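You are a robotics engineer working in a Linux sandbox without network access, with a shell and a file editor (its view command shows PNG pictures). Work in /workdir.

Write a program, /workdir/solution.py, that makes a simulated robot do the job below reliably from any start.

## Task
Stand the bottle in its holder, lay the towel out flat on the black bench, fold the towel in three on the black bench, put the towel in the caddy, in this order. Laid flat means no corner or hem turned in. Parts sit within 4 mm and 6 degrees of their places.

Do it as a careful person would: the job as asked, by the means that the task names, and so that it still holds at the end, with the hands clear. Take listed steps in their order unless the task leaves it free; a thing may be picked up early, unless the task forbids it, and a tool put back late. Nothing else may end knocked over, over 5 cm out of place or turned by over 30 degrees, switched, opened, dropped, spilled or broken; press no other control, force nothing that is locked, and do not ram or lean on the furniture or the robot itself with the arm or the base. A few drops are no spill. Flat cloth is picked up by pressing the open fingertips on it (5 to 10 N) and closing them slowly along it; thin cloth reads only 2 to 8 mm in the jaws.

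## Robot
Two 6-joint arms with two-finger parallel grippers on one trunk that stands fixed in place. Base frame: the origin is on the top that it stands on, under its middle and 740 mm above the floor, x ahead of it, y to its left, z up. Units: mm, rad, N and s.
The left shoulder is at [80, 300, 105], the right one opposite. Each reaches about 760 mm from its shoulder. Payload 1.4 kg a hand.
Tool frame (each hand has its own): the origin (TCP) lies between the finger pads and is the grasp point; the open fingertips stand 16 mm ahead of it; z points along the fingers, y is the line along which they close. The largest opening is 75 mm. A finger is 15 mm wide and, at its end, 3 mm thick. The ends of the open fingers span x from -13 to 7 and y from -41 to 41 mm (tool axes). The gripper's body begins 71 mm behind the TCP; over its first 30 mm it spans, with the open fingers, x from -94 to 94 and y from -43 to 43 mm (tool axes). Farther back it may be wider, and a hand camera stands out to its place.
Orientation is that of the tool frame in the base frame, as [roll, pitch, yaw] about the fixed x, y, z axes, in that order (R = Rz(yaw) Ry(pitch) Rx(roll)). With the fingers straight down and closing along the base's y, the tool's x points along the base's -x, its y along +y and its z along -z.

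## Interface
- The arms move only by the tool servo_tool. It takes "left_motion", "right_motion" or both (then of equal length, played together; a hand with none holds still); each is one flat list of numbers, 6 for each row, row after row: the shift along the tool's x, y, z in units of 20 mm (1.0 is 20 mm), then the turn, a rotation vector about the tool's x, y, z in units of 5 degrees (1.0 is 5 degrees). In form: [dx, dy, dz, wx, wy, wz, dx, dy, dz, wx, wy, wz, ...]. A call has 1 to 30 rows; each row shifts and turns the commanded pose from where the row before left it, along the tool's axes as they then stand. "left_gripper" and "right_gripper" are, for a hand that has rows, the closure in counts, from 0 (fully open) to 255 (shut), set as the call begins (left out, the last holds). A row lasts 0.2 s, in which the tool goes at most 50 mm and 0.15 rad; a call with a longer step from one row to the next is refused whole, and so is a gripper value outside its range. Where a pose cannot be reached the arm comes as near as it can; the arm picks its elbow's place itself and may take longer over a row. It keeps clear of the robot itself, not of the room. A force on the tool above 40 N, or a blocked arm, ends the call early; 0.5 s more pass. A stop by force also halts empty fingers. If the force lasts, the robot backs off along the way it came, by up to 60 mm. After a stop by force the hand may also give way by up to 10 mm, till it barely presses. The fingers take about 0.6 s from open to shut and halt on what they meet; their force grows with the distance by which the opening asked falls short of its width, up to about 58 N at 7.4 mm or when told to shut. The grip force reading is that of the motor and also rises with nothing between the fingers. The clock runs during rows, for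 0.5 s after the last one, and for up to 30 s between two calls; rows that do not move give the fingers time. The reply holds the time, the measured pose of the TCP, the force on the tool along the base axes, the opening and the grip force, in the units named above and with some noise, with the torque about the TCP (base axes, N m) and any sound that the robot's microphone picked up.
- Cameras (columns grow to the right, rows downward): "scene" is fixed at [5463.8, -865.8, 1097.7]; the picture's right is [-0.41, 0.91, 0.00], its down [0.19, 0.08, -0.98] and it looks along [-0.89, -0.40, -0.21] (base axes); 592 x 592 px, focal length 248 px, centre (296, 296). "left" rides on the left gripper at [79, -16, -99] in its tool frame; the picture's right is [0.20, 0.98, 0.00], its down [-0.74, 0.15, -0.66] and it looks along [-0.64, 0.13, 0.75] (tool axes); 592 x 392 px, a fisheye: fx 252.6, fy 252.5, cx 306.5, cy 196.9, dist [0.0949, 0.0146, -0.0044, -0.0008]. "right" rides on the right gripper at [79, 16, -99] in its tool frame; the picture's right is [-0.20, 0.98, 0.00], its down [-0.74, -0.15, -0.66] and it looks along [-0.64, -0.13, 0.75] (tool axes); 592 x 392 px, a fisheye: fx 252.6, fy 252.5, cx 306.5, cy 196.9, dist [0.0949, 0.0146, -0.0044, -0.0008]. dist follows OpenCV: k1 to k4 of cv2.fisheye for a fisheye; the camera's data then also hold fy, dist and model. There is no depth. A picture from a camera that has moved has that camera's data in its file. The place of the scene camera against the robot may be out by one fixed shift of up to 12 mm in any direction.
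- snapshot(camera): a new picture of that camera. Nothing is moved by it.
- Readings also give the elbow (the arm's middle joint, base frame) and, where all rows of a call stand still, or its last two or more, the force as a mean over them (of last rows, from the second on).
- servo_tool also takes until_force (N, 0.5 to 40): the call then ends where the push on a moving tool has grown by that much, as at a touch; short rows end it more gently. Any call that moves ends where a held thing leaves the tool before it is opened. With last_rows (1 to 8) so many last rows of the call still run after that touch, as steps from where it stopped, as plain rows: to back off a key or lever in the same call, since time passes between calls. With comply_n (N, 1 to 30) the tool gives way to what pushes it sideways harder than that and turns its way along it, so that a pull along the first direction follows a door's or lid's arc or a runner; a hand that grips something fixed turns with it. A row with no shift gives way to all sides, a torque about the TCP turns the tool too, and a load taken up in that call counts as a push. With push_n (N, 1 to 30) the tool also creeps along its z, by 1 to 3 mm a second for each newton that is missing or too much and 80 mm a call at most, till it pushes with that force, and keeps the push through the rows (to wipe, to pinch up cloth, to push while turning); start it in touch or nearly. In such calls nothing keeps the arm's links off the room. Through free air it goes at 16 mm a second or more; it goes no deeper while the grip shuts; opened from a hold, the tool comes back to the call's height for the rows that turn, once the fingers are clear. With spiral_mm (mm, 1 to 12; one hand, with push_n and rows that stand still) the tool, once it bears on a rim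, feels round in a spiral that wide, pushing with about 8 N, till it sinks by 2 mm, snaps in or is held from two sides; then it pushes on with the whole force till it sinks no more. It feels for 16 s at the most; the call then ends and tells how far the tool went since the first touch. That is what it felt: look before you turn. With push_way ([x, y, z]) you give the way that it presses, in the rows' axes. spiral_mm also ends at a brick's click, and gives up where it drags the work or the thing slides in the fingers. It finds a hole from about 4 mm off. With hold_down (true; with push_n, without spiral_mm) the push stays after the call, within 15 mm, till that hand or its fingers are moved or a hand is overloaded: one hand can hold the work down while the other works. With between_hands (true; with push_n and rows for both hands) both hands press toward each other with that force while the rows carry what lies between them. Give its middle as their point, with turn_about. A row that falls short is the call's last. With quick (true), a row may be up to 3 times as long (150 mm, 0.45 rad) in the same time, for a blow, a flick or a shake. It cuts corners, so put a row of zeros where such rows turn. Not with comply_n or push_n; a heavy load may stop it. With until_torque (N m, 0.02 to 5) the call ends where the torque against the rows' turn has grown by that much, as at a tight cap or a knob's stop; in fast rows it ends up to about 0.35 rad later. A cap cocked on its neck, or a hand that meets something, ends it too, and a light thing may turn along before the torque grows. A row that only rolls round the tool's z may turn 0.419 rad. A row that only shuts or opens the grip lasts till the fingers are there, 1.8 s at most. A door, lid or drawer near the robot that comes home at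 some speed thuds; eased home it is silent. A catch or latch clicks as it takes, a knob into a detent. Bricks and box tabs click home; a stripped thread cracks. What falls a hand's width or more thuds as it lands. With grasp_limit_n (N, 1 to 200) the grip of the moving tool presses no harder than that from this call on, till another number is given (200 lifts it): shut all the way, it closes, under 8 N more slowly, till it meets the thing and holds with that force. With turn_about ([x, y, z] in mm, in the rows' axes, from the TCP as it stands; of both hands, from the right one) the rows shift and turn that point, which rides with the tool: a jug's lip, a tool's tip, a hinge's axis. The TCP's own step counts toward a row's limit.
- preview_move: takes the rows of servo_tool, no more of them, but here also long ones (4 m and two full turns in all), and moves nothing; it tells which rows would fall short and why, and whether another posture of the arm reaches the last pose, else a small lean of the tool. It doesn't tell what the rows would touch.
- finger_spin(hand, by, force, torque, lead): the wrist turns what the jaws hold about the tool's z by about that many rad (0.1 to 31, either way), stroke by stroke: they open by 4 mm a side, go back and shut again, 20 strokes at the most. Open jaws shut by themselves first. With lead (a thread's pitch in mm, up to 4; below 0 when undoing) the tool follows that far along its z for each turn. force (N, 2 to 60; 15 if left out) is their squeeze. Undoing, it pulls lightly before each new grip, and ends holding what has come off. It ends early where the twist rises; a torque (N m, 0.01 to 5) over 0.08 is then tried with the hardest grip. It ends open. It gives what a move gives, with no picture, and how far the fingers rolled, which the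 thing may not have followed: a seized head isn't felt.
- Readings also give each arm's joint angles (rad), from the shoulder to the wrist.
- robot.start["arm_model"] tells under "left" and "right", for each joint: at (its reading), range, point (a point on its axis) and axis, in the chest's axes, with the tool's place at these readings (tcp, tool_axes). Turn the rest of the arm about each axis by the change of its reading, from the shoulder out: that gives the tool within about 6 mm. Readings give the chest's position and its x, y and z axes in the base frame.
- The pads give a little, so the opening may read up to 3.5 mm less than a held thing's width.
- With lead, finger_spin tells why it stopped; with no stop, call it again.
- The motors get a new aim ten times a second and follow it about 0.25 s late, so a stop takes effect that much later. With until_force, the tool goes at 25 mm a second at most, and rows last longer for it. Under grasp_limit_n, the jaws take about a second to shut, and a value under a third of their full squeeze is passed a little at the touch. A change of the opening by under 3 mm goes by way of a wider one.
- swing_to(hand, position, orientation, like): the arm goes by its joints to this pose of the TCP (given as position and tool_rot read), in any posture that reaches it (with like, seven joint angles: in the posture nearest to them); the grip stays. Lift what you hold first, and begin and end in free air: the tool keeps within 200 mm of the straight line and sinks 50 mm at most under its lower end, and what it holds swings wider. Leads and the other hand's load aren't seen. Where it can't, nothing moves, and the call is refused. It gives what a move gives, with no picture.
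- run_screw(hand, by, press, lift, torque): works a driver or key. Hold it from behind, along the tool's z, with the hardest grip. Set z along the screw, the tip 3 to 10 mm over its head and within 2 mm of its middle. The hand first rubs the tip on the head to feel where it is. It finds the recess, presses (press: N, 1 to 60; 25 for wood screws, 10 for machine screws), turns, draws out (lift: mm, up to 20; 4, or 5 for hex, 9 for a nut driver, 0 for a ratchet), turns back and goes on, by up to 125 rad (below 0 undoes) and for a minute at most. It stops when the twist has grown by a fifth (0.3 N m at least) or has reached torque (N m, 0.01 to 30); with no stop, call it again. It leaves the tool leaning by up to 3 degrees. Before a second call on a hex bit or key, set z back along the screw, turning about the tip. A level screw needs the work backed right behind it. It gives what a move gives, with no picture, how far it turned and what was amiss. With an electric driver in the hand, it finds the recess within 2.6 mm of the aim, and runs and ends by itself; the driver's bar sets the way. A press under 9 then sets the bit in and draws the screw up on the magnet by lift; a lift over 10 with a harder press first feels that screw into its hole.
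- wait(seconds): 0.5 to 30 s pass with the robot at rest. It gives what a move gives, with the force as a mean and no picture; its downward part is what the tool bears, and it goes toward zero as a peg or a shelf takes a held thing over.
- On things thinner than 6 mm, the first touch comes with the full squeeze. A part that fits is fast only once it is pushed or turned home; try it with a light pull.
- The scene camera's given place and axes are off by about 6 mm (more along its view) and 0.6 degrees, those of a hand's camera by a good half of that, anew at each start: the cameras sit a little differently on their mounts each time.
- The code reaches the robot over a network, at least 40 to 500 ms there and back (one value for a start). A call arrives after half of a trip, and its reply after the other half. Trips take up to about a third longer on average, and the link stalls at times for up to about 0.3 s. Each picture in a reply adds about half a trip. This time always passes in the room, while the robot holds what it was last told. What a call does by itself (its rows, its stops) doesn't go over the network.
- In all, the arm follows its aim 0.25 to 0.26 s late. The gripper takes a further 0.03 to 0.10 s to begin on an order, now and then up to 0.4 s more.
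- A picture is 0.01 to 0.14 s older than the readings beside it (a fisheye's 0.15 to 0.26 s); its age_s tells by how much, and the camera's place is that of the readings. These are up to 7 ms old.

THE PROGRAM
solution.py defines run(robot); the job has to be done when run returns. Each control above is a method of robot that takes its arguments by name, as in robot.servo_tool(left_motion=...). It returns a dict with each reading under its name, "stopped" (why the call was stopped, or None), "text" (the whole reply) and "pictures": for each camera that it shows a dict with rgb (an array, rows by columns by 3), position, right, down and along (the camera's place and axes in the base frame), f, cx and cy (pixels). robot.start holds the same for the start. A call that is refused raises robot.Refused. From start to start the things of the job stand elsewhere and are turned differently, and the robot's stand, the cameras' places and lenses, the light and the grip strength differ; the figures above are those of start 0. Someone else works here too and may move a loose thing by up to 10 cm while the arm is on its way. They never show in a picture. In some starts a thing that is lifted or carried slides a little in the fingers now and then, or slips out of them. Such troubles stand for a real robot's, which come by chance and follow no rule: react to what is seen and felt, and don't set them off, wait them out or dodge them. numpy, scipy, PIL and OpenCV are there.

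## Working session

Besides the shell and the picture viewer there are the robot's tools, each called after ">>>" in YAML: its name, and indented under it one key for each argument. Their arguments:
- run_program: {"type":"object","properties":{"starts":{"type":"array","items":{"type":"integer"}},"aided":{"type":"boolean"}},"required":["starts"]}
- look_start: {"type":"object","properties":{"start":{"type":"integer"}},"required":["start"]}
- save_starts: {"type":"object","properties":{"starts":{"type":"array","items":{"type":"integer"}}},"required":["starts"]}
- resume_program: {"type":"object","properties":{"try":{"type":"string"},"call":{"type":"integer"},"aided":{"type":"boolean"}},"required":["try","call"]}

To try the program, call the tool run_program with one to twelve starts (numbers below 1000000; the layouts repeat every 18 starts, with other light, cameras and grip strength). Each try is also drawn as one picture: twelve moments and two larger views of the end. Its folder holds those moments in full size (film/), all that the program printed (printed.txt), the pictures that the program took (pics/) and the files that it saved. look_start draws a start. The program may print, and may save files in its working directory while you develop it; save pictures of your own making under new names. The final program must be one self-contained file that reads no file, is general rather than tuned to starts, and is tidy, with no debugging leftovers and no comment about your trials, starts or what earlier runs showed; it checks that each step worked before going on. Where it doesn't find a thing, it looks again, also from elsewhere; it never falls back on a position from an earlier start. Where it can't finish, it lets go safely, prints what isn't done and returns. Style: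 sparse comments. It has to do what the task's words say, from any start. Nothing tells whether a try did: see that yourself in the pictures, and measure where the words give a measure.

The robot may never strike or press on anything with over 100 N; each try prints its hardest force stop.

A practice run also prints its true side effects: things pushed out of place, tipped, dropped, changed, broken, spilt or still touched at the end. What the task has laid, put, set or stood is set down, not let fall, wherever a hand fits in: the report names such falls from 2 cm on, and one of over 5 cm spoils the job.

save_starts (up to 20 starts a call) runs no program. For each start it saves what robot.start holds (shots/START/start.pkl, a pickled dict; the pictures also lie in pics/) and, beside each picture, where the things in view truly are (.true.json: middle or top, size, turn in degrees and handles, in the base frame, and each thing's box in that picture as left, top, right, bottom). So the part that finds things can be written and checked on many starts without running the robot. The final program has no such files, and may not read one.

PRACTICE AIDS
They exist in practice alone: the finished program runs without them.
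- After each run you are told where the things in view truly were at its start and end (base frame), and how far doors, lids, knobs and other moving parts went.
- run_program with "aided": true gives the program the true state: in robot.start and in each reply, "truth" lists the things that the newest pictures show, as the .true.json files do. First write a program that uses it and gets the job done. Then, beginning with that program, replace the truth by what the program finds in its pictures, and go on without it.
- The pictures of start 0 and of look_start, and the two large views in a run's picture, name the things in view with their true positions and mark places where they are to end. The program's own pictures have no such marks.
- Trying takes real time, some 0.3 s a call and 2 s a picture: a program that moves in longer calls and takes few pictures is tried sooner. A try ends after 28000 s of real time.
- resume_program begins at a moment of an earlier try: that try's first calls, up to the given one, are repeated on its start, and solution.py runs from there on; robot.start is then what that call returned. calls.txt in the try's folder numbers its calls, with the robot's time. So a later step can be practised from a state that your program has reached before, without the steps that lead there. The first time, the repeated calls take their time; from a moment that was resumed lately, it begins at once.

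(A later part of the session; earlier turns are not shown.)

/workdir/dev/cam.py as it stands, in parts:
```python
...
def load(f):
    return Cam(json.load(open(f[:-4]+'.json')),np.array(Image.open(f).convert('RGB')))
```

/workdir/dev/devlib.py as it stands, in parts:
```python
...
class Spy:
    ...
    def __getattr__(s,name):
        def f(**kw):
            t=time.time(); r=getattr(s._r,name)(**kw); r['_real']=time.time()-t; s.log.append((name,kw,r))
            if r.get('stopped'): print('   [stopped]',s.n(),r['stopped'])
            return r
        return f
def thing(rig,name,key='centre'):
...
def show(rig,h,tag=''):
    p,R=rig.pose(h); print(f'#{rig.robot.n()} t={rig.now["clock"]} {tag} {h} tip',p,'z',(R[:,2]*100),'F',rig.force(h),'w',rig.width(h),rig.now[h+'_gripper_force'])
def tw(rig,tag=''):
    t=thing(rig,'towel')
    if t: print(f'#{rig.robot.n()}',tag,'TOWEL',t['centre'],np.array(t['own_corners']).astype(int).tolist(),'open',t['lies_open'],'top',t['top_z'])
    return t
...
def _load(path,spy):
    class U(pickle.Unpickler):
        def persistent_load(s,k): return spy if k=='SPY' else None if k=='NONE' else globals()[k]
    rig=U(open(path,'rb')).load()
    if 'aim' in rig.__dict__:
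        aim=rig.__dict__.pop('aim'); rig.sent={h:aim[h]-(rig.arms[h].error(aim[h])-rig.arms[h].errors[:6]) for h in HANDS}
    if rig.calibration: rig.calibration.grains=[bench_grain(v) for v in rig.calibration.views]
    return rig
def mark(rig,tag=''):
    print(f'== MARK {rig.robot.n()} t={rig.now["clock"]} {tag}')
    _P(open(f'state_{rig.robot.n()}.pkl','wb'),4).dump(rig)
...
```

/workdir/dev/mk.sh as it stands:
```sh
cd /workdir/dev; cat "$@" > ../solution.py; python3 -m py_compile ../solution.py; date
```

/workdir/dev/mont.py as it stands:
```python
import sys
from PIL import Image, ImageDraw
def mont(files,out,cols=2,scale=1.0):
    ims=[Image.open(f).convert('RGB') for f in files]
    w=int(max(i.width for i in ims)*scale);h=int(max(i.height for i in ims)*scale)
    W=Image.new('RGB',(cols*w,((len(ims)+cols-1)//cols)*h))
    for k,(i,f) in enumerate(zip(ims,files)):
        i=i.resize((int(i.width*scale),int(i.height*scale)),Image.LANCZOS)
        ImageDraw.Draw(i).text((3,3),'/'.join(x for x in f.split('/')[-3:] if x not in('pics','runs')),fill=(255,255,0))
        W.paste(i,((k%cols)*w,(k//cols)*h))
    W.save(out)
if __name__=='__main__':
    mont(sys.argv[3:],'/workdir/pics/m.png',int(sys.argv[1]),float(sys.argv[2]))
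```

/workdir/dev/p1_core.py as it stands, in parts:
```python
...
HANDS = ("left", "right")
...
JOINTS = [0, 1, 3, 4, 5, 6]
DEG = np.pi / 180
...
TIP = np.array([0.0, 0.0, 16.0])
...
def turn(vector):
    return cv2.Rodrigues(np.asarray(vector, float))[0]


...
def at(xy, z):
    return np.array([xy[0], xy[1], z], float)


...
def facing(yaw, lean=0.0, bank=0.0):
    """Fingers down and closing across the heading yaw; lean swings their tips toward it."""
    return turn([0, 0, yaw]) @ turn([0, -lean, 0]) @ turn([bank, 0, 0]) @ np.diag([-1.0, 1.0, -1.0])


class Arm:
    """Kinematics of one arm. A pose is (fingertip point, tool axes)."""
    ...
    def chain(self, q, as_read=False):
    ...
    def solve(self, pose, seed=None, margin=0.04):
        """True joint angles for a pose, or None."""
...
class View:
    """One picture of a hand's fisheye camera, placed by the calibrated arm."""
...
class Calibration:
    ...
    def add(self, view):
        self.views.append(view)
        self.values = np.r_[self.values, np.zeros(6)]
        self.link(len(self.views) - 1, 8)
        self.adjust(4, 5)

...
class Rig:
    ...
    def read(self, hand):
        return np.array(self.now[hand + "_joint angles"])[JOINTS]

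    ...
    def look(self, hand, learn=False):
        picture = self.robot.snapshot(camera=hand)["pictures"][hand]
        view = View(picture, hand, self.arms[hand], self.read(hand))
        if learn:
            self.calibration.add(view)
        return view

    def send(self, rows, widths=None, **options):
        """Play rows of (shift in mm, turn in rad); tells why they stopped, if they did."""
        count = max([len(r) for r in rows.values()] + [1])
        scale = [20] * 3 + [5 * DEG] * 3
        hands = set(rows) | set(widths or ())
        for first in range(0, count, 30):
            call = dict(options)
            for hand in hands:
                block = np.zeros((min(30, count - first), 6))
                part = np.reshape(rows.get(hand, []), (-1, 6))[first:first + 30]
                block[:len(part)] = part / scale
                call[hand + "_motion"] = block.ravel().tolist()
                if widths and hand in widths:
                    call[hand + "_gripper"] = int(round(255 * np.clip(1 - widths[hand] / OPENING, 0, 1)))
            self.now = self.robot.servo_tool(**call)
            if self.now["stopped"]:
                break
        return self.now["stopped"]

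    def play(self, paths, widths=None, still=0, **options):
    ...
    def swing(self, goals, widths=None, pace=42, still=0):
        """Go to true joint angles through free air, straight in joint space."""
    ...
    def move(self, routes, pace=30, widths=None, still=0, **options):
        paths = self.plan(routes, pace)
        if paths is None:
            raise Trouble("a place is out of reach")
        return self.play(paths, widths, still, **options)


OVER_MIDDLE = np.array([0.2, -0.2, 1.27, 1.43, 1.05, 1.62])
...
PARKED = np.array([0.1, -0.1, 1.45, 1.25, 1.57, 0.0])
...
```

```bash
cd /workdir; cat runs/008_start11/calls.txt | tail -14; python3 - <<'EOF'
import pickle,numpy as np
L=pickle.load(open('runs/008_start11/log.pkl','rb'))
for n,k,r in L[1:]:
    if n!='snapshot': print(n,{a:(np.round(np.reshape(b,(-1,6)),2).tolist()[:8] if 'motion' in a else b) for a,b in k.items()}); print(r['text'][:300],'...',r['text'][-300:]);print()
EOF
```

```text
18 27.0 s snapshot
19 30.4 s servo_tool
20 35.2 s servo_tool
21 35.2 s snapshot
22 36.3 s servo_tool
23 37.1 s servo_tool
24 37.1 s snapshot
25 37.2 s snapshot
26 38.5 s servo_tool
27 38.5 s snapshot
28 38.6 s snapshot
29 39.5 s servo_tool
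30 39.5 s snapshot
31 39.6 s snapshot
servo_tool {'left_motion': [[0.29, -0.62, 0.51, 0.53, 0.3, 1.35], [0.22, -0.63, 0.52, 0.55, 0.26, 1.35], [0.16, -0.64, 0.54, 0.56, 0.22, 1.35], [0.1, -0.64, 0.56, 0.57, 0.19, 1.34], [0.04, -0.64, 0.57, 0.58, 0.15, 1.34], [-0.01, -0.63, 0.59, 0.58, 0.12, 1.34], [-0.07, -0.62, 0.61, 0.58, 0.08, 1.33], [-0.12, -0.61, 0.62, 0.59, 0.05, 1.33]], 'right_motion': [[0.27, 1.13, 0.61, -0.37, 0.5, 0.17], [0.34, 1.11, 0.6, -0.31, 0.51, 0.16], [0.42, 1.09, 0.59, -0.25, 0.53, 0.14], [0.49, 1.06, 0.59, -0.18, 0.54, 0.13], [0.56, 1.03, 0.58, -0.12, 0.54, 0.12], [0.63, 0.99, 0.58, -0.06, 0.54, 0.11], [0.7, 0.94, 0.58, 0.01, 0.53, 0.1], [0.76, 0.88, 0.58, 0.07, 0.52, 0.09]], 'right_gripper': 119}
clock: 35.2
left_position: [306.0, 113.9, 118.6]
left_tool_rot: [3.066, 0.373, 1.387]
left_ft_force: [0.5, 0.6, 2.3]
left_mean force: [0.28, 0.36, 2.35]
left_torque: [0.03, -0.01, 0.04]
left_gripper_width: 74.9
left_gripper_force: 0.1
left_joint angles: [0.606, -0.002, 0.0, 1.843, 1.07, 1.265, -1.09 ... 0.243, 0.0, 1.649, 1.213, 1.562, 0.885]
right_elbow: [110.6, -234.1, 359.3]
left joints allow a turn about the tool's z of: [0.873, -2.967]
right joints allow a turn about the tool's z of: [1.047, 0.0]
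chest position: [-0.1, 0.1, 104.8]
chest axes: [[1.0, 0.0, 0.0], [0.0, 1.0, 0.0], [0.0, 0.0, 1.0]]

servo_tool {'right_motion': [[0.02, -0.02, 0.72, 0.0, 0.0, 0.0], [0.01, -0.02, 0.72, 0.0, 0.0, 0.0], [0.01, -0.02, 0.72, 0.0, 0.0, 0.0], [0.01, -0.02, 0.72, 0.0, 0.0, 0.0], [0.01, -0.02, 0.72, 0.0, 0.0, 0.0], [0.0, 0.0, 0.0, 0.0, 0.0, 0.0], [0.0, 0.0, 0.0, 0.0, 0.0, 0.0]]}
clock: 36.3
left_position: [305.9, 113.9, 118.6]
left_tool_rot: [3.066, 0.373, 1.387]
left_ft_force: [0.7, 0.6, 2.0]
left_torque: [0.06, 0.04, 0.05]
left_gripper_width: 74.9
left_gripper_force: 0.0
left_joint angles: [0.606, -0.002, 0.0, 1.843, 1.07, 1.265, -1.098]
left_elbow: [74.8, 289.9, 370.7]
r ... 3]
right hand out of reach, approached as far as the arm can: row 2 (row 2: the arm would meet the other arm; short by 14.0 mm and 0.0 rad)
right joints allow a turn about the tool's z of: [1.047, 0.0]
chest position: [-0.1, 0.1, 104.8]
chest axes: [[1.0, 0.0, 0.0], [0.0, 1.0, 0.0], [0.0, 0.0, 1.0]]

servo_tool {'push_n': 7, 'right_motion': [[0.0, 0.0, 0.0, 0.0, 0.0, 0.0], [0.0, 0.0, 0.0, 0.0, 0.0, 0.0], [0.0, 0.0, 0.0, 0.0, 0.0, 0.0], [0.0, 0.0, 0.0, 0.0, 0.0, 0.0], [0.0, 0.0, 0.0, 0.0, 0.0, 0.0], [0.0, 0.0, 0.0, 0.0, 0.0, 0.0], [0.0, 0.0, 0.0, 0.0, 0.0, 0.0], [0.0, 0.0, 0.0, 0.0, 0.0, 0.0]]}
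clock: 37.1
left_position: [305.9, 113.9, 118.5]
left_tool_rot: [3.066, 0.373, 1.386]
left_ft_force: [1.1, 0.4, 1.4]
left_torque: [0.04, 0.0, 0.08]
left_gripper_width: 74.9
left_gripper_force: 0.1
left_joint angles: [0.607, -0.002, 0.0, 1.843, 1.07, 1.265, -1.098]
left_elbow: [74.8, 289.9, 370.7]
ri ... 
right hand out of reach, approached as far as the arm can: row 1 (row 1: the arm would meet the robot's body; short by 0.0 mm and 0.0 rad)
right joints allow a turn about the tool's z of: [1.047, 0.0]
chest position: [-0.1, 0.1, 104.8]
chest axes: [[1.0, 0.0, 0.0], [0.0, 1.0, 0.0], [0.0, 0.0, 1.0]]

servo_tool {'push_n': 7, 'right_motion': [[0.0, 0.0, 0.0, 0.0, 0.0, 0.0], [0.0, 0.0, 0.0, 0.0, 0.0, 0.0], [0.0, 0.0, 0.0, 0.0, 0.0, 0.0], [0.0, 0.0, 0.0, 0.0, 0.0, 0.0], [0.0, 0.0, 0.0, 0.0, 0.0, 0.0], [0.0, 0.0, 0.0, 0.0, 0.0, 0.0], [0.0, 0.0, 0.0, 0.0, 0.0, 0.0], [0.0, 0.0, 0.0, 0.0, 0.0, 0.0]], 'right_gripper': 255}
clock: 38.5
left_position: [305.8, 113.9, 118.4]
left_tool_rot: [3.066, 0.373, 1.387]
left_ft_force: [1.8, -0.7, 1.3]
left_mean force: [0.31, 0.01, 1.95]
left_torque: [0.05, 0.03, 0.03]
left_gripper_width: 74.9
left_gripper_force: 0.0
left_joint angles: [0.607, -0.002, 0.0, 1.843, 1.07, 1.265, -1.1] ... 
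right hand out of reach, approached as far as the arm can: row 2 (row 2: the arm would meet the robot's body; short by 0.0 mm and 0.0 rad)
right joints allow a turn about the tool's z of: [1.047, 0.0]
chest position: [-0.1, 0.1, 104.8]
chest axes: [[1.0, 0.0, 0.0], [0.0, 1.0, 0.0], [0.0, 0.0, 1.0]]

servo_tool {'right_motion': [[0.04, -0.03, 0.42, 0.09, 0.06, 0.01], [0.0, 0.0, 0.0, 0.0, 0.0, 0.0], [0.0, 0.0, 0.0, 0.0, 0.0, 0.0]]}
clock: 39.5
left_position: [305.8, 113.9, 118.4]
left_tool_rot: [3.066, 0.373, 1.386]
left_ft_force: [-0.4, -0.5, 2.0]
left_torque: [0.02, 0.05, 0.04]
left_gripper_width: 74.9
left_gripper_force: 0.1
left_joint angles: [0.607, -0.002, 0.0, 1.843, 1.07, 1.265, -1.1]
left_elbow: [74.8, 289.9, 370.7]
r ... ]
right hand out of reach, approached as far as the arm can: row 1 (row 1: the arm would meet the other arm; short by 9.0 mm and 0.017 rad)
right joints allow a turn about the tool's z of: [1.047, 0.0]
chest position: [-0.1, 0.1, 104.8]
chest axes: [[1.0, 0.0, 0.0], [0.0, 1.0, 0.0], [0.0, 0.0, 1.0]]
```

```bash
cd /workdir/dev; python3 - <<'EOF'
s=open('p1_core.py').read()
s=s.replace('''            if self.now["stopped"]:
                break
        return self.now["stopped"]
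''','''            if self.now["stopped"] or "out of reach" in self.now["text"]:
                return self.now["stopped"] or "out of reach"
        return None
''')
open('p1_core.py','w').write(s)
s=open('devlib.py').read()
s=s.replace("            return r\n        return f","            for l in r.get('text','').split('\\n'):\n                if 'out of reach' in l: print('   [short]',s.n(),l)\n            return r\n        return f")
open('devlib.py','w').write(s)
EOF
cat > t5.py <<'EOF'
RESUME=('007_start11',19)
def go(rig):
    h='right'; o='left'; R=facing(0); p=np.array([215,-30.])
    rig.swing({o:rig.arms[o].solve((at((300,220),110),facing(-100*DEG,35*DEG))), h:rig.arms[h].solve((at(p,80),R))},{h:40},still=2); show(rig,h,'hover')
    rig.look(h); tw(rig)
    rig.move({h:[(at(p,8),R)]},pace=15,still=2); show(rig,h,'z=8')
    mark(rig)
    rig.send({h:[[0]*6]*8},push_n=7); show(rig,h,'push7'); rig.look(h); rig.look(o)
    rig.send({h:[[0]*6]*8},{h:0},push_n=7); show(rig,h,'shut'); rig.look(h); rig.look(o); tw(rig)
    rig.sent[h]=rig.read(h)
    rig.move({h:[(at(p,60),R)]},pace=15,still=2); show(rig,h,'z=60'); rig.look(h); rig.look(o); tw(rig)
    rig.swing({o:rig.arms[o].solve((at((320,300),200),facing(-80*DEG,45*DEG)))})
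    rig.move({h:[(at((300,-30),200),facing(45*DEG,25*DEG))]},still=2); show(rig,h,'z=200'); rig.look(o); tw(rig)
    rig.move({h:[(at((330,-30),440),facing(45*DEG,62*DEG))]},still=6); show(rig,h,'z=440'); rig.look(o); rig.look(h); tw(rig)
EOF
sh mk.sh p1_core.py devlib.py t5.py
```

```text
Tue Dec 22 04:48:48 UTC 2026
```

>>> resume_program:
  try: "007_start11"
  call: 19
  aided: true

```text
start 11: the program ran to its end; ended at 45 s after 12 calls; force stops 0; side effects: care towel is still touched; picture: runs/009_start11/film.png
truly, at the start (base frame, mm): towel middle [300.0, 84.0, 14.0], its own corners [[340.0, 62.0, 1.0], [380.0, 117.0, 1.0], [195.0, 112.0, 1.0], [205.0, -46.0, 1.0]], 36% lying open; black bench top [125.0, 300.0, 0.0], turned 90.0 degrees; caddy top [265.0, 600.0, 4.0], turned 90.0 degrees; caddy middle [265.0, 630.0, 21.0], turned 90.0 degrees
truly, at the end (base frame, mm): lens cleaner bottle middle [37.0, -118.0, 53.0], turned -120.0 degrees; towel middle [293.0, 74.0, 16.0], its own corners [[341.0, 59.0, 1.0], [380.0, 117.0, 1.0], [195.0, 112.0, 1.0], [204.0, -40.0, 42.0]], 39% lying open; black bench top [125.0, 300.0, 0.0], turned 90.0 degrees; caddy top [265.0, 600.0, 4.0], turned 90.0 degrees; caddy middle [265.0, 630.0, 21.0], turned 90.0 degrees
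#20 t=35.6 hover right tip [215.2 -29.2  82.9] z [   0.6    0.7 -100. ] F [ 0.1 -0.2  0.9] w 39.9 0.0
#21  TOWEL [300.0, 84.0, 14.0] [[340, 62, 1], [380, 117, 1], [195, 112, 1], [205, -46, 1]] open 0.36 top 49.0
#22 t=37.7 z=8 right tip [216.1 -28.9  12.3] z [   0.6    0.7 -100. ] F [0.4 0.3 0.7] w 39.9 0.0
== MARK 22 t=37.7 
#23 t=39.9 push7 right tip [216.8 -27.9   0.6] z [   0.3    1.  -100. ] F [0.8 2.  5.8] w 39.8 0.0
#26 t=42.9 shut right tip [218.6 -20.6   0.8] z [  1.1   4.  -99.9] F [1.9 1.7 9.6] w 2.1 60.5
#28  TOWEL [300.0, 83.0, 14.0] [[340, 62, 1], [380, 117, 1], [195, 112, 1], [210, -23, 2]] open 0.35 top 49.0
#29 t=45.1 z=60 right tip [211.7 -37.5  40.4] z [ -2.1  -4.4 -99.9] F [ 1.   1.2 -1.8] w 2.1 59.7
#31  TOWEL [293.0, 74.0, 16.0] [[341, 59, 1], [380, 117, 1], [195, 112, 1], [204, -40, 42]] open 0.39 top 56.0
Traceback (most recent call last):
  File "solution.py", line 503, in run
    try: go(rig)
         ~~^^^^^
  File "solution.py", line 519, in go
    rig.swing({o:rig.arms[o].solve((at((320,300),200),facing(-80*DEG,45*DEG)))})
    ~~~~~~~~~^^^^^^^^^^^^^^^^^^^^^^^^^^^^^^^^^^^^^^^^^^^^^^^^^^^^^^^^^^^^^^^^^^^
  File "solution.py", line 403, in swing
    poses = [self.arms[hand].pose(q) for q in np.linspace(self.aim(hand), goal, 13)]
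                                              ~~~~~~~~~~~^^^^^^^^^^^^^^^^^^^^^^^^^^
TypeError: unsupported operand type(s) for -: 'NoneType' and 'float'

== MARK 31 t=45.1 end
real time in calls 35
```

```bash
cd /workdir; python3 dev/mont.py 2 1.3 $(ls runs/009_start11/pics/0[23]*.png | grep -v scene| tail -7)
```

```text
(no output)
```

View /workdir/pics/m.png

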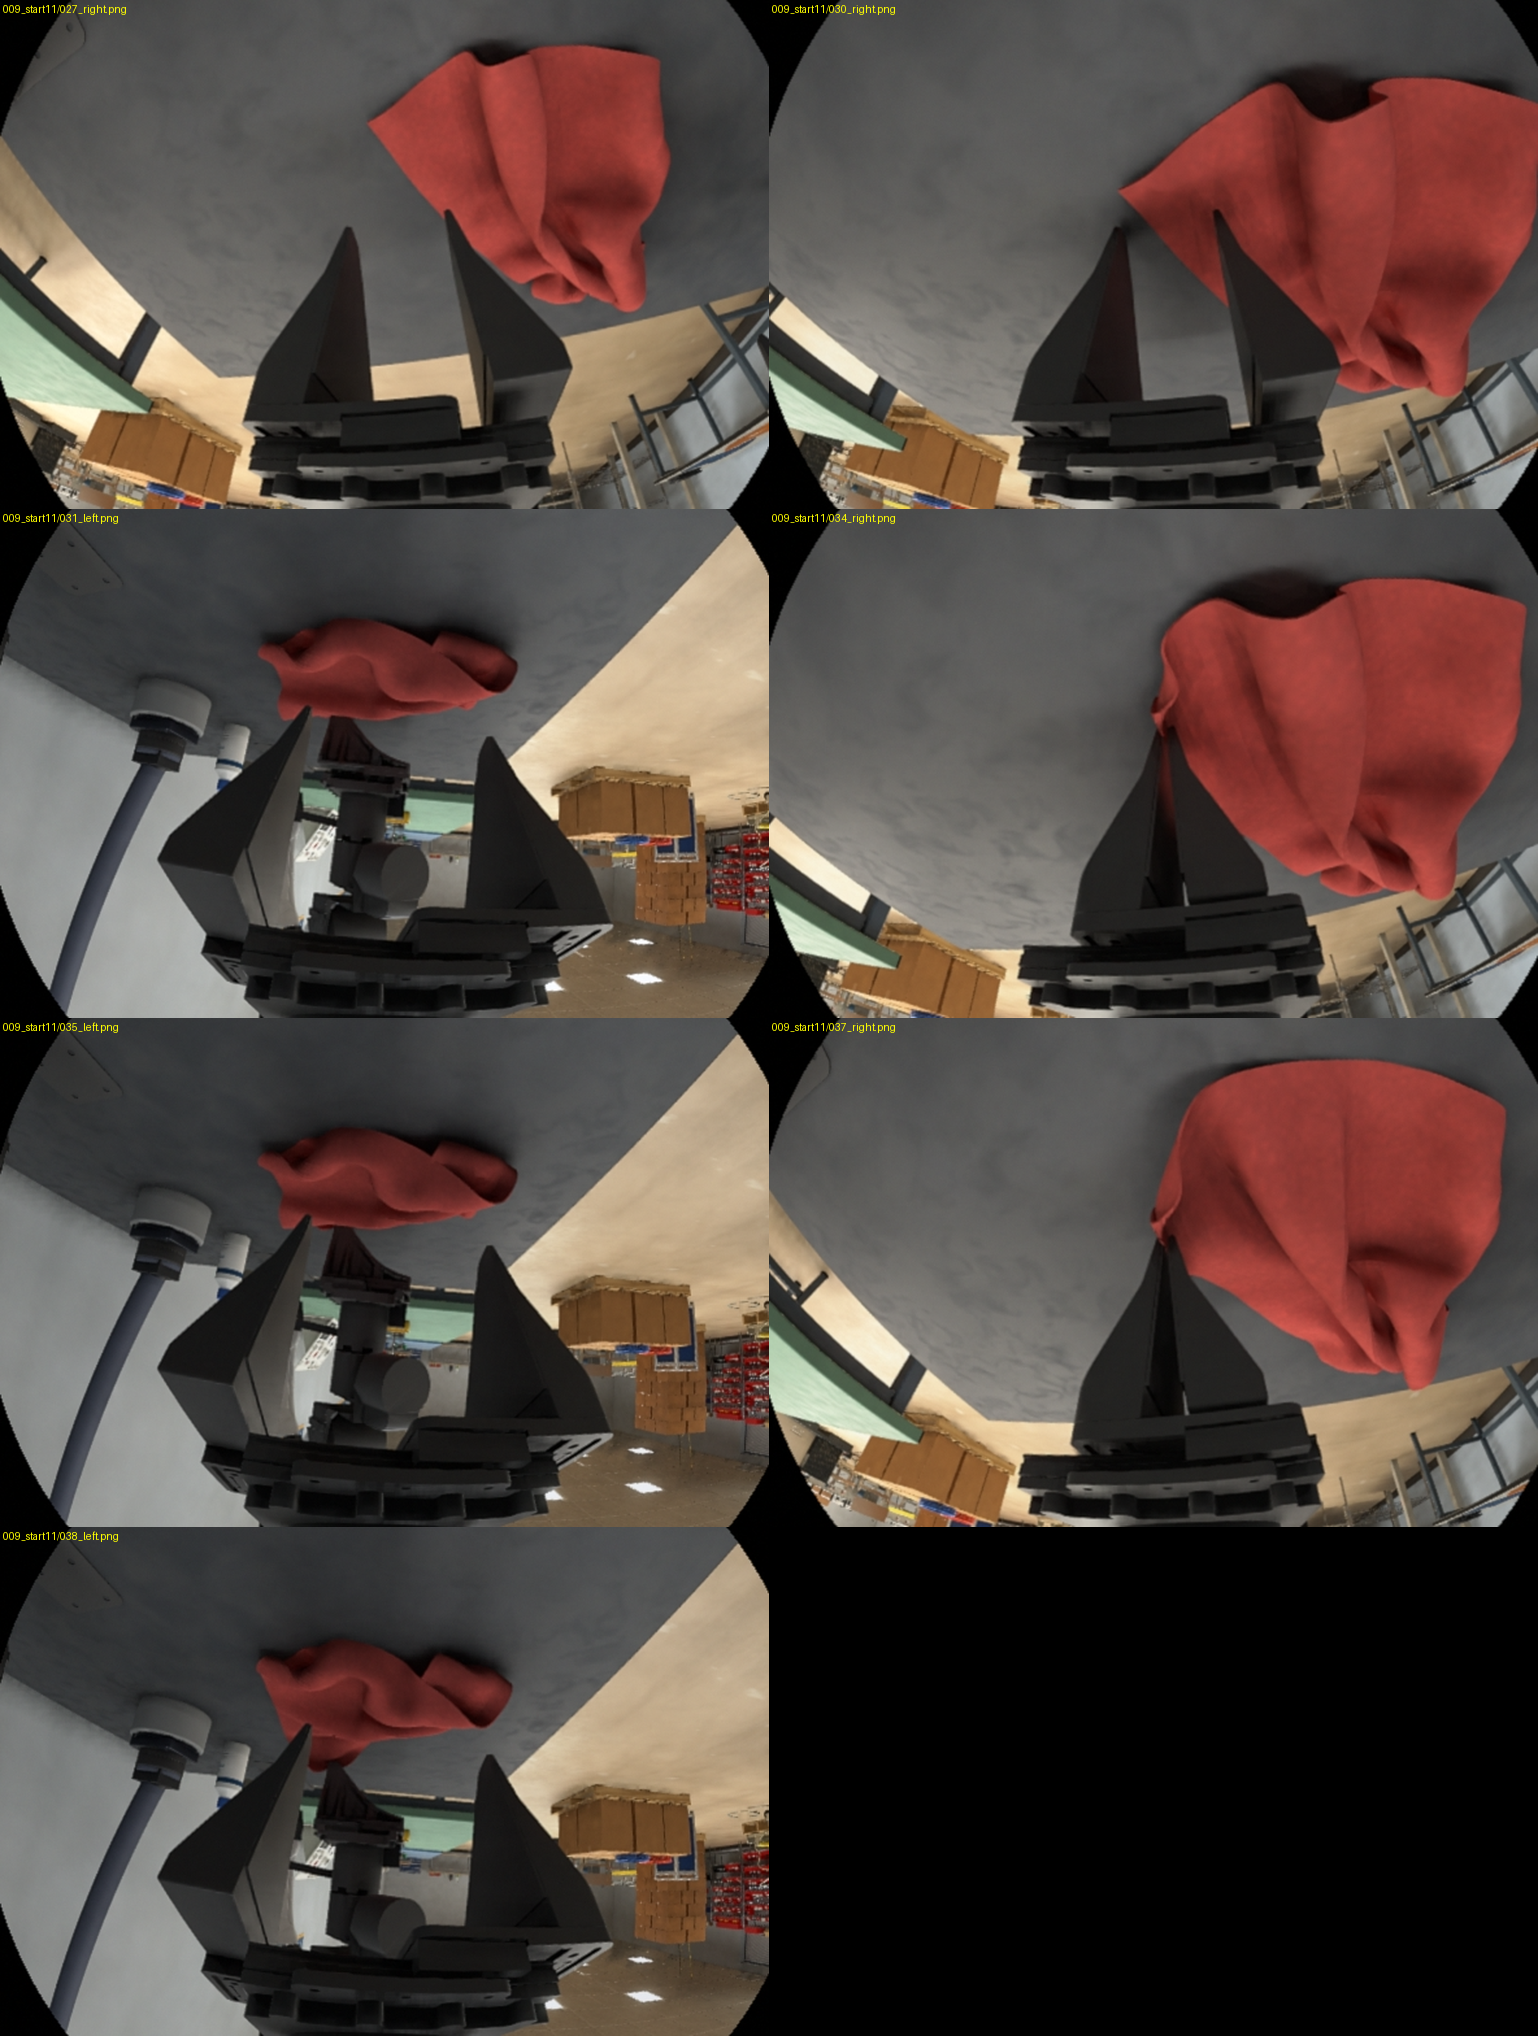

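```bash
cd /workdir/dev; cat > t5.py <<'EOF'
RESUME=('009_start11',31)
def go(rig):
    h='right'; o='left'
    rig.adrift.add(h); rig.swing({h:rig.arms[h].solve((at((215,-30),80),facing(0)))}); show(rig,h,'resync')
    rig.swing({o:rig.arms[o].solve((at((330,260),120),facing(-70*DEG,30*DEG)))})
    rig.move({h:[(at((300,-30),200),facing(45*DEG,25*DEG))]},still=2); show(rig,h,'z=200'); rig.look(o); tw(rig)
    rig.move({h:[(at((330,-30),440),facing(45*DEG,62*DEG))]},still=6); show(rig,h,'z=440'); rig.look(o); rig.look(h); tw(rig)
    mark(rig)
EOF
sh mk.sh p1_core.py devlib.py t5.py
```

```text
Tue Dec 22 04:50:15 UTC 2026
```

>>> resume_program:
  try: "009_start11"
  call: 31
  aided: true

```text
start 11: the program ran to its end; ended at 52 s after 5 calls; force stops 0; side effects: care towel is still touched; picture: runs/010_start11/film.png
truly, at the start (base frame, mm): towel middle [300.0, 84.0, 14.0], its own corners [[340.0, 62.0, 1.0], [380.0, 117.0, 1.0], [195.0, 112.0, 1.0], [205.0, -46.0, 1.0]], 36% lying open; black bench top [125.0, 300.0, 0.0], turned 90.0 degrees; caddy top [265.0, 600.0, 4.0], turned 90.0 degrees; caddy middle [265.0, 630.0, 21.0], turned 90.0 degrees
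truly, at the end (base frame, mm): lens cleaner bottle middle [37.0, -118.0, 53.0], turned -120.0 degrees; towel middle [315.0, 37.0, 52.0], its own corners [[375.0, 35.0, 1.0], [377.0, 112.0, 1.0], [162.0, 32.0, 10.0], [297.0, -47.0, 188.0]], 31% lying open; black bench top [125.0, 300.0, 0.0], turned 90.0 degrees; caddy top [265.0, 600.0, 4.0], turned 90.0 degrees; caddy middle [265.0, 630.0, 21.0], turned 90.0 degrees
#33 t=48.2 resync right tip [215.9 -30.4  74.6] z [  -0.2   -1.2 -100. ] F [ 0.2  0.4 -1.1] w 1.9 60.2
#35 t=52.2 z=200 right tip [299.6 -29.4 193.4] z [ 28.9  27.7 -91.7] F [-0.7  1.7 -1.2] w 1.9 59.8
#36  TOWEL [315.0, 37.0, 52.0] [[375, 35, 1], [377, 112, 1], [162, 32, 10], [297, -47, 188]] open 0.31 top 203.0
Traceback (most recent call last):
  File "solution.py", line 503, in run
    try: go(rig)
         ~~^^^^^
  File "solution.py", line 514, in go
    rig.move({h:[(at((330,-30),440),facing(45*DEG,62*DEG))]},still=6); show(rig,h,'z=440'); rig.look(o); rig.look(h); tw(rig)
    ~~~~~~~~^^^^^^^^^^^^^^^^^^^^^^^^^^^^^^^^^^^^^^^^^^^^^^^^^^^^^^^^^
  File "solution.py", line 433, in move
    raise Trouble("a place is out of reach")
<run_path>.Trouble: a place is out of reach

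== MARK 36 t=52.2 end
real time in calls 18
```

```bash
cd /workdir/dev; cat > off.py <<'EOF'
import pickle,sys,glob,os,json
from PIL import Image
exec(open('/workdir/dev/p1_core.py').read())
for _f in sorted(glob.glob('/workdir/dev/p[2-9]_*.py')): exec(open(_f).read())
exec(open('/workdir/dev/devlib.py').read())
def rdir(run): return glob.glob(f'/workdir/runs/{run}')[0]
def load(run,call=None):
    d=rdir(run); call=call or max(int(f.split('_')[-1][:-4]) for f in glob.glob(d+'/state_*.pkl'))
    return _load(f'{d}/state_{call}.pkl',None)
def log(run): return pickle.load(open(rdir(run)+'/log.pkl','rb'))
def views(run,rig=None):
    rig=rig or load(run); L=log(run); out=[]; now=L[0][2]
    for i,(n,k,r) in enumerate(L):
        if n=='snapshot':
            h=k['camera']
            if h in HANDS and h+'_joint angles' in now:
                v=View(r['pictures'][h],h,rig.arms[h],np.array(now[h+'_joint angles'])[JOINTS]); v.truth=r.get('truth'); v.i=i; v.width=now[h+'_gripper_width']; out.append(v)
        elif 'left_position' in r: now=r
    return out
def save(im,name='m'): Image.fromarray(np.clip(im,0,255).astype(np.uint8)).save(f'/workdir/pics/{name}.png')
def tile(ims,cols):
    h=max(i.shape[0] for i in ims);w=max(i.shape[1] for i in ims)
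    W=np.zeros((((len(ims)+cols-1)//cols)*h,cols*w,3))
    for k,i in enumerate(ims):
        if i.ndim==2: i=np.dstack([i]*3)
        W[(k//cols)*h:(k//cols)*h+i.shape[0],(k%cols)*w:(k%cols)*w+i.shape[1]]=i
    return W
EOF
cat > ws.py <<'EOF'
from off import *
rig=load('007_start11'); a=rig.arms['right']; a.errors=a.errors*0
print(a.limits)
print('   r:',*[f'{r:7d}' for r in range(100,700,50)])
for z in (0,30,60,100,150,200,250,300,350,400,450,500,550):
    row=[]
    for r in range(100,700,50):
        ok=[l for l in range(-60,100,5) if a.solve((at(a.base+[r,0],z),facing(0,l*DEG)),margin=0.06) is not None]
        row.append(f'{ok[0]:3d}:{ok[-1]:3d}' if ok else '      -')
    print(f'z{z:4d}',*row)
EOF
python3 ws.py
```

```text
[[-2.6  3. ]
 [-1.5  2.1]
 [ 0.   3.1]
 [-1.5  1.5]
 [ 0.   3.1]
 [-2.1  2.1]]
   r:     100     150     200     250     300     350     400     450     500     550     600     650
z   0 -60: 35 -50: 45 -40: 50 -30: 50 -25: 60 -15: 75 -10: 75   0: 80  10: 85  20: 85  30: 90  40: 95
z  30 -55: 35 -40: 45 -35: 55 -25: 60 -20: 65 -10: 75  -5: 80   5: 80  10: 85  25: 90  35: 95  45: 95
z  60 -40: 40 -30: 50 -25: 60 -20: 65 -15: 70  -5: 80   0: 85   5: 85  15: 90  25: 95  35: 95  45: 95
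z 100 -10: 45 -15: 55 -15: 65 -10: 75  -5: 75   0: 85   5: 90  10: 90  20: 95  30: 95  40: 95  50: 95
z 150  20: 55   5: 60   5: 70   5: 85   5: 85  10: 95  15: 95  20: 95  25: 95  35: 95  45: 95  55: 95
z 200  40: 60  25: 70  20: 75  15: 90  15: 95  20: 95  20: 95  25: 95  35: 95  40: 95  50: 95  60: 95
z 250  50: 70  40: 80  30: 85  25: 95  25: 95  25: 95  30: 95  35: 95  40: 95  50: 95  55: 95  65: 95
z 300  60: 80  50: 85  40: 95  40: 95  35: 95  35: 95  40: 95  45: 95  50: 95  55: 95  65: 95  75: 95
z 350  65: 95  55: 95  50: 95  50: 95  45: 95  45: 95  50: 95  50: 95  60: 95  65: 95  70: 95  80: 95
z 400  75: 95  65: 95  60: 95  55: 95  55: 95  55: 95  60: 95  60: 95  70: 95  75: 95  80: 95  90: 95
z 450  80: 95  75: 95  70: 95  65: 95  65: 95  65: 95  70: 95  70: 95  75: 95  85: 95  90: 95       -
z 500  85: 95  80: 95  80: 95  75: 95  75: 95  75: 95  80: 95  85: 95  85: 95  95: 95       -       -
z 550  95: 95  90: 95  90: 95  85: 95  85: 95  90: 95  90: 95  95: 95  95: 95       -       -       -
```

```bash
cd /workdir/dev; cat > t5.py <<'EOF'
RESUME=('010_start11',36)
def go(rig):
    h='right'; o='left'
    rig.move({h:[(at((330,-30),320),facing(45*DEG,50*DEG))]},still=3); show(rig,h,'z=320'); rig.look(o); tw(rig)
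    rig.move({h:[(at((330,-30),440),facing(45*DEG,72*DEG))]},still=6); show(rig,h,'z=440'); rig.look(o); rig.look(h); tw(rig)
    mark(rig)
    rig.move({h:[(at((200,-160),100),facing(45*DEG,15*DEG)),(at((130,-200),15),facing(45*DEG,0*DEG))]},still=3); show(rig,h,'laid'); rig.look(o); tw(rig)
    rig.send({h:[[0]*6]*3},{h:40}); show(rig,h,'open'); rig.look(h); tw(rig)
    rig.move({h:[(at((130,-200),70),facing(45*DEG,0*DEG))]}); rig.look(h); tw(rig)
    rig.swing({h:OVER_MIDDLE*[1,1,1,1,1,1] if 0 else PARKED,o:OVER_MIDDLE},{h:75},still=2); rig.look(o); tw(rig)
EOF
sh mk.sh p1_core.py devlib.py t5.py
```

```text
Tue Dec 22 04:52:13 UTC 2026
```

>>> resume_program:
  try: "010_start11"
  call: 36
  aided: true

```text
start 11: the program ran to its end; ended at 71 s after 14 calls; force stops 0; side effects: none; picture: runs/011_start11/film.png
truly, at the start (base frame, mm): towel middle [300.0, 84.0, 14.0], its own corners [[340.0, 62.0, 1.0], [380.0, 117.0, 1.0], [195.0, 112.0, 1.0], [205.0, -46.0, 1.0]], 36% lying open; black bench top [125.0, 300.0, 0.0], turned 90.0 degrees; caddy top [265.0, 600.0, 4.0], turned 90.0 degrees; caddy middle [265.0, 630.0, 21.0], turned 90.0 degrees
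truly, at the end (base frame, mm): lens cleaner bottle middle [37.0, -118.0, 53.0], turned -120.0 degrees; towel middle [254.0, -100.0, 15.0], its own corners [[278.0, -123.0, 17.0], [357.0, -22.0, 1.0], [295.0, -148.0, 6.0], [169.0, -197.0, 43.0]], 34% lying open; black bench top [125.0, 300.0, 0.0], turned 90.0 degrees; caddy top [265.0, 600.0, 4.0], turned 90.0 degrees
#37 t=55.9 z=320 right tip [329.7 -30.4 310.5] z [ 53.4  51.9 -66.7] F [-0.3  0.  -1.5] w 1.9 60.4
#38  TOWEL [351.0, -17.0, 129.0] [[340, -65, 89], [335, 86, 1], [316, -58, 34], [330, -46, 296]] open 0.17 top 323.0
#39 t=58.8 z=440 right tip [332.1 -30.2 430.2] z [ 67.1  66.  -33.7] F [-0.3  0.3 -1.6] w 1.9 60.4
#41  TOWEL [350.0, -28.0, 248.0] [[311, -19, 216], [387, -22, 69], [353, -60, 152], [337, -41, 409]] open 0.15 top 445.0
== MARK 41 t=58.8 
   [short] 42 right hand out of reach, approached as far as the arm can: row 16 (row 16: the arm would meet the robot's body; short by 12.0 mm and 0.035 rad)
#42 t=62.8 laid right tip [ 156.  -182.1   47.7] z [  6.6   7.6 -99.5] F [1.8 0.1 1.8] w 1.9 60.3
#43  TOWEL [254.0, -99.0, 17.0] [[278, -123, 17], [357, -22, 1], [294, -148, 6], [151, -199, 47]] open 0.32 top 60.0
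#44 t=64.4 open right tip [ 155.5 -182.4   46.9] z [  6.3   7.2 -99.5] F [ 0.1 -1.8  1.7] w 39.9 0.0
#45  TOWEL [254.0, -100.0, 15.0] [[278, -123, 17], [357, -22, 1], [295, -148, 6], [170, -196, 43]] open 0.34 top 59.0
#47  TOWEL [254.0, -100.0, 15.0] [[278, -123, 17], [357, -22, 1], [295, -148, 6], [169, -197, 43]] open 0.34 top 59.0
#50  TOWEL [254.0, -100.0, 15.0] [[278, -123, 17], [357, -22, 1], [295, -148, 6], [169, -197, 43]] open 0.34 top 59.0
== MARK 50 t=71.2 end
real time in calls 50
```

```bash
cd /workdir; python3 dev/mont.py 3 1.0 $(ls runs/011_start11/pics/0*.png | grep -v scene| tail -7)
```

```text
(no output)
```

View /workdir/pics/m.png

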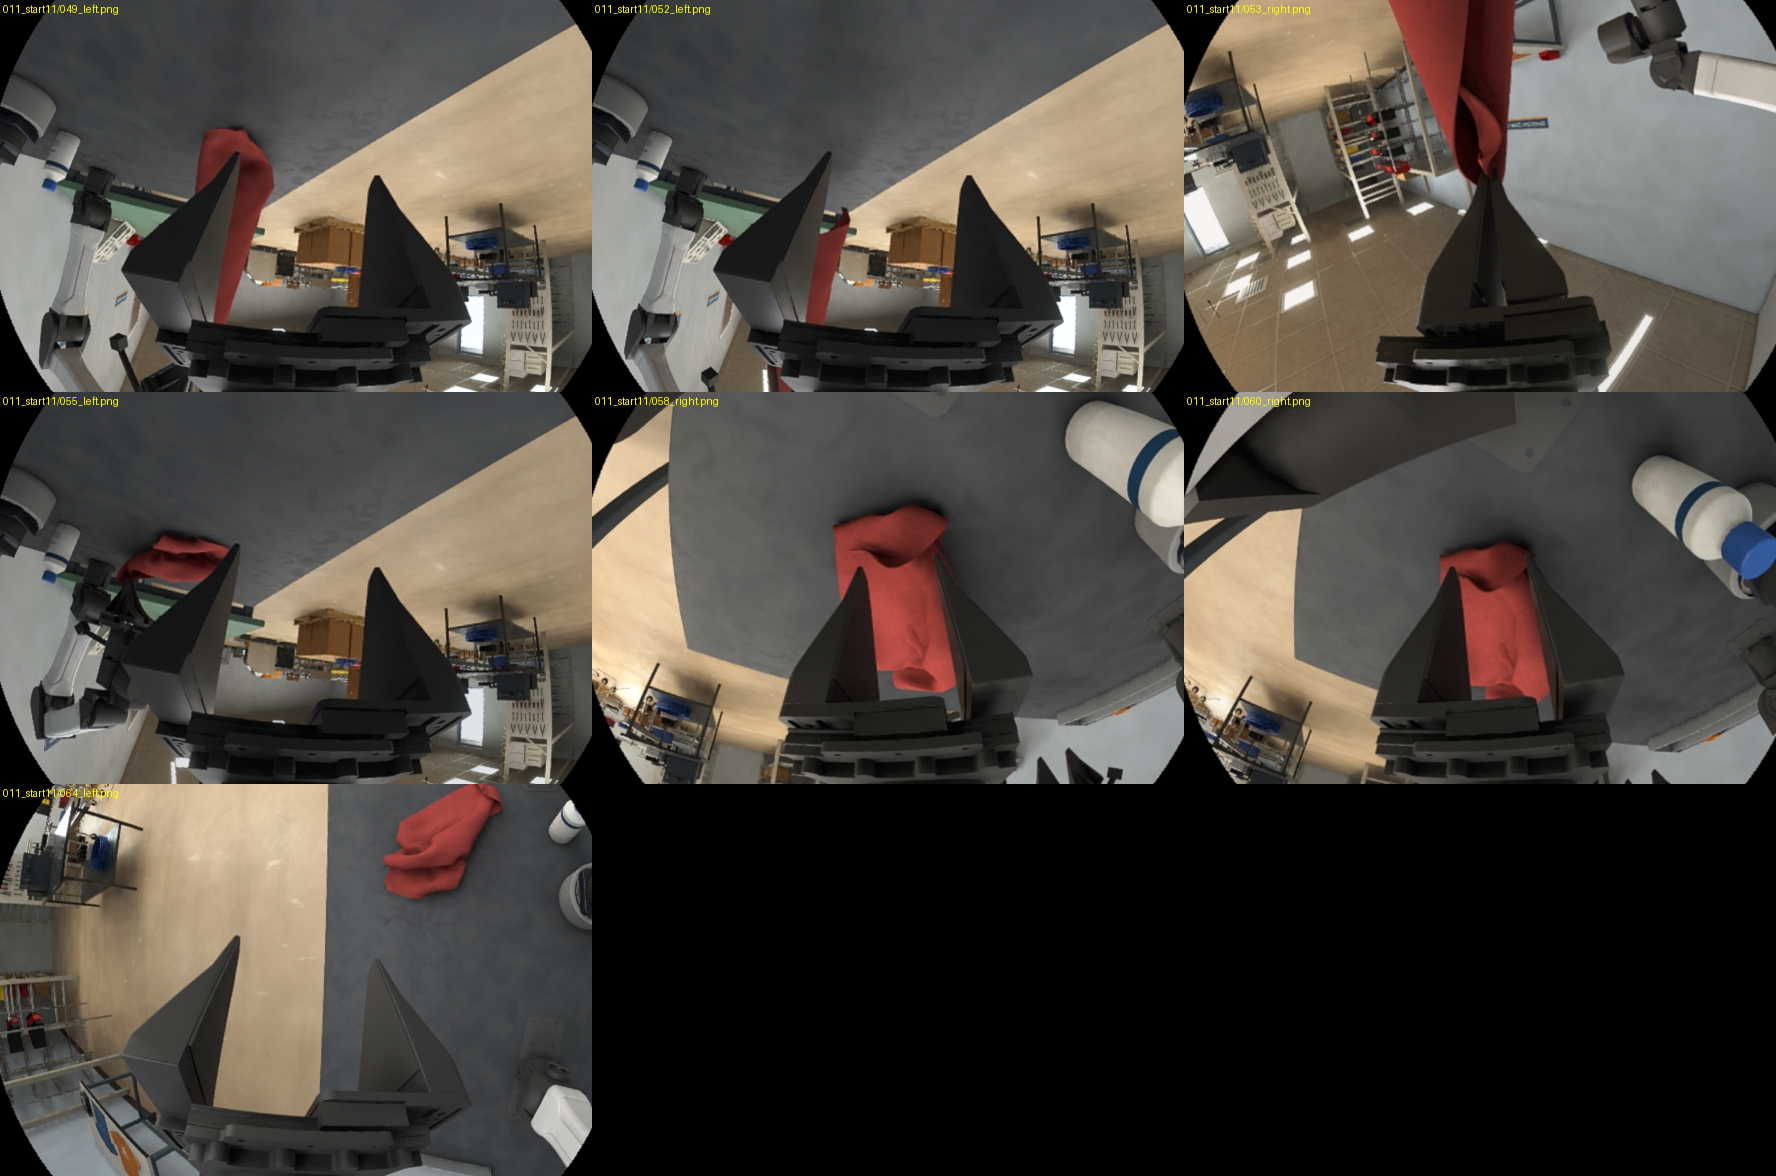

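```bash
cd /workdir/dev; cat > stiff.py <<'EOF'
from off import *
np.set_printoptions(precision=2,suppress=True,linewidth=170)
L=log('006_start4'); a=Arm(L[0][2],'left')
rows=[]
for i in range(18,42):
    n,k,r=L[i]
    if 'left_position' not in r: continue
    q=np.array(r['left_joint angles'])[JOINTS]; tip,R,P,A=a.chain(q,as_read=True); tcp=tip-R@TIP
    F=np.array(r.get('left_mean force',r['left_ft_force'])); T=np.array(r['left_torque'])
    tau=np.cross(A,(tcp-P)/1000)@F+A@T
    if i==18: p=np.array(r['left_position']); Rc=R.copy(); q0=q; cmd=tcp.copy()
    else:
        for row in np.reshape(k['left_motion'],(-1,6)): cmd=cmd+Rc@row[:3]*20; Rc=Rc@turn(row[3:]*5*DEG)
    qc=a.solve((cmd+Rc@TIP,Rc),q)
    print(i,F,'dq',(q-qc)*1000,'tau',tau, 'model-vs-read',tcp-np.array(r['left_position']))
EOF
python3 stiff.py
```

```text
18 [3.6 0.1 2.1] dq [0. 0. 0. 0. 0. 0.] tau [-0.13 -0.48 -1.38 -0.69  0.   -0.02] model-vs-read [0.09 0.24 0.03]
19 [-1.3  0.4  1. ] dq [ 2.48 -0.7   3.94 -1.23 -0.01  0.48] tau [-0.03 -0.14  0.23  0.41  0.02 -0.04] model-vs-read [0.28 0.05 0.13]
20 [-3.7  0.7 -1. ] dq [ 0.95 -0.39  7.9  -1.49 -0.01  0.95] tau [-0.02  0.35  1.32  0.88  0.   -0.05] model-vs-read [ 0.04  0.44 -0.05]
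21 [-2.7  0.7 -0.6] dq [-0.59  2.98 11.87 -1.82 -0.02  1.41] tau [-0.05  0.22  0.93  0.64  0.01 -0.06] model-vs-read [0.01 0.33 0.12]
22 [-5.7  1.8 -1.8] dq [ 3.9   2.28 12.85 -2.1  -0.06  1.9 ] tau [-0.2   0.59  2.09  1.34  0.18 -0.12] model-vs-read [-0.24 -0.11 -0.04]
23 [-2.8  1.1 -1.3] dq [ 2.35  2.58 12.85 -2.39 -0.05  2.35] tau [-0.17  0.38  1.12  0.65  0.14 -0.05] model-vs-read [ 0.07  0.04 -0.03]
24 [-3.7  1.4 -1.5] dq [ 2.82  1.93 16.83 -4.71 -0.07  2.82] tau [-0.22  0.46  1.44  0.86  0.14 -0.05] model-vs-read [-0.14  0.09  0.31]
25 [-3.2  0.8 -2. ] dq [ 3.27  3.23 15.85 -5.03 -0.08  3.27] tau [-0.08  0.55  1.36  0.69  0.02 -0.05] model-vs-read [-0.24  0.03 -0.01]
26 [-5.7  1.3 -1.6] dq [ 3.73  1.52 16.89 -5.34 -0.08  3.73] tau [-0.1   0.57  2.06  1.35  0.06 -0.08] model-vs-read [0.07 0.33 0.04]
27 [-1.1  0.1 -0.3] dq [ 3.78  0.74 13.68 -3.35 -0.08  3.78] tau [ 0.05  0.13  0.41  0.28  0.   -0.05] model-vs-read [-0.15  0.07  0.04]
28 [-6.3  0.1 -2.5] dq [ 1.81  2.97 10.46 -2.38 -2.06  3.8 ] tau [ 0.17  0.77  2.35  1.4  -0.06  0.  ] model-vs-read [-0.3   0.25  0.13]
29 [-1.8  0.3  0.9] dq [ 3.86  4.21  7.23 -2.38 -0.07  3.86] tau [-0.04 -0.12  0.38  0.5  -0.03  0.01] model-vs-read [-0.34  0.09 -0.12]
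30 [-1.6 -0.4  0.8] dq [ 3.91  3.4   4.06  1.59 -0.07  3.91] tau [ 0.16 -0.09  0.34  0.45 -0.08  0.01] model-vs-read [-0.34  0.09 -0.12]
31 [ 1.38 -0.52  1.54] dq [ 3.37  3.75  2.48  0.63 -6.26  1.85] tau [ 0.11 -0.41 -0.73 -0.22 -0.11 -0.01] model-vs-read [-0.36 -0.07 -0.15]
32 [-1.08 -0.16  1.58] dq [ 1.52  4.55 -0.54  1.86 -6.25  2.01] tau [ 0.08 -0.2   0.14  0.39 -0.06 -0.01] model-vs-read [-0.35  0.23 -0.41]
33 [ 0.31 -0.48  1.84] dq [ 1.68  4.31 -1.53  1.09 -6.25  2.18] tau [ 0.1  -0.4  -0.42  0.04 -0.12  0.02] model-vs-read [-0.53  0.27 -0.22]
34 [ 0.03 -0.63  1.62] dq [ 1.85  5.   -1.46  0.33 -6.25  2.34] tau [ 0.1  -0.35 -0.31  0.07 -0.17  0.08] model-vs-read [-0.16  0.26 -0.12]
35 [-0.04 -0.53  3.69] dq [ 2.01  4.63 -4.31  3.56 -6.26  2.51] tau [ 0.13 -0.71 -0.57  0.27 -0.02  0.02] model-vs-read [-0.03  0.24  0.02]
36 [ 0.02 -0.81  4.9 ] dq [ 2.17  1.22 -9.13 11.77 -6.26  2.67] tau [ 0.17 -1.05 -0.89  0.24 -0.03  0.05] model-vs-read [-0.13  0.24  0.12]
37 [ 0.55 -1.92  6.8 ] dq [  2.34  -2.18 -13.95  19.99  -6.26   2.83] tau [ 0.44 -1.49 -1.42  0.2  -0.11  0.08] model-vs-read [-0.13  0.14  0.22]
38 [ 0.51 -1.1   8.47] dq [  2.5   -5.61 -17.75  26.22  -6.26   3.  ] tau [ 0.28 -1.86 -1.69  0.3   0.01  0.01] model-vs-read [0.   0.22 0.05]
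39 [ 2.41 -1.16 10.1 ] dq [  2.67  -9.48 -22.26  34.65  -6.26   3.18] tau [ 0.23 -2.34 -2.6  -0.03  0.1   0.02] model-vs-read [0.   0.22 0.15]
40 [ 0.76 -1.69 11.31] dq [  2.84 -13.17 -26.85  42.94  -6.26   3.35] tau [ 0.44 -2.43 -2.23  0.43 -0.03  0.01] model-vs-read [-0.1  -0.08  0.05]
41 [ 1.09 -1.05 11.24] dq [  2.84 -13.17 -26.85  42.94  -6.26   3.35] tau [ 0.24 -2.46 -2.33  0.35  0.15  0.02] model-vs-read [-0.1  -0.08  0.05]
```

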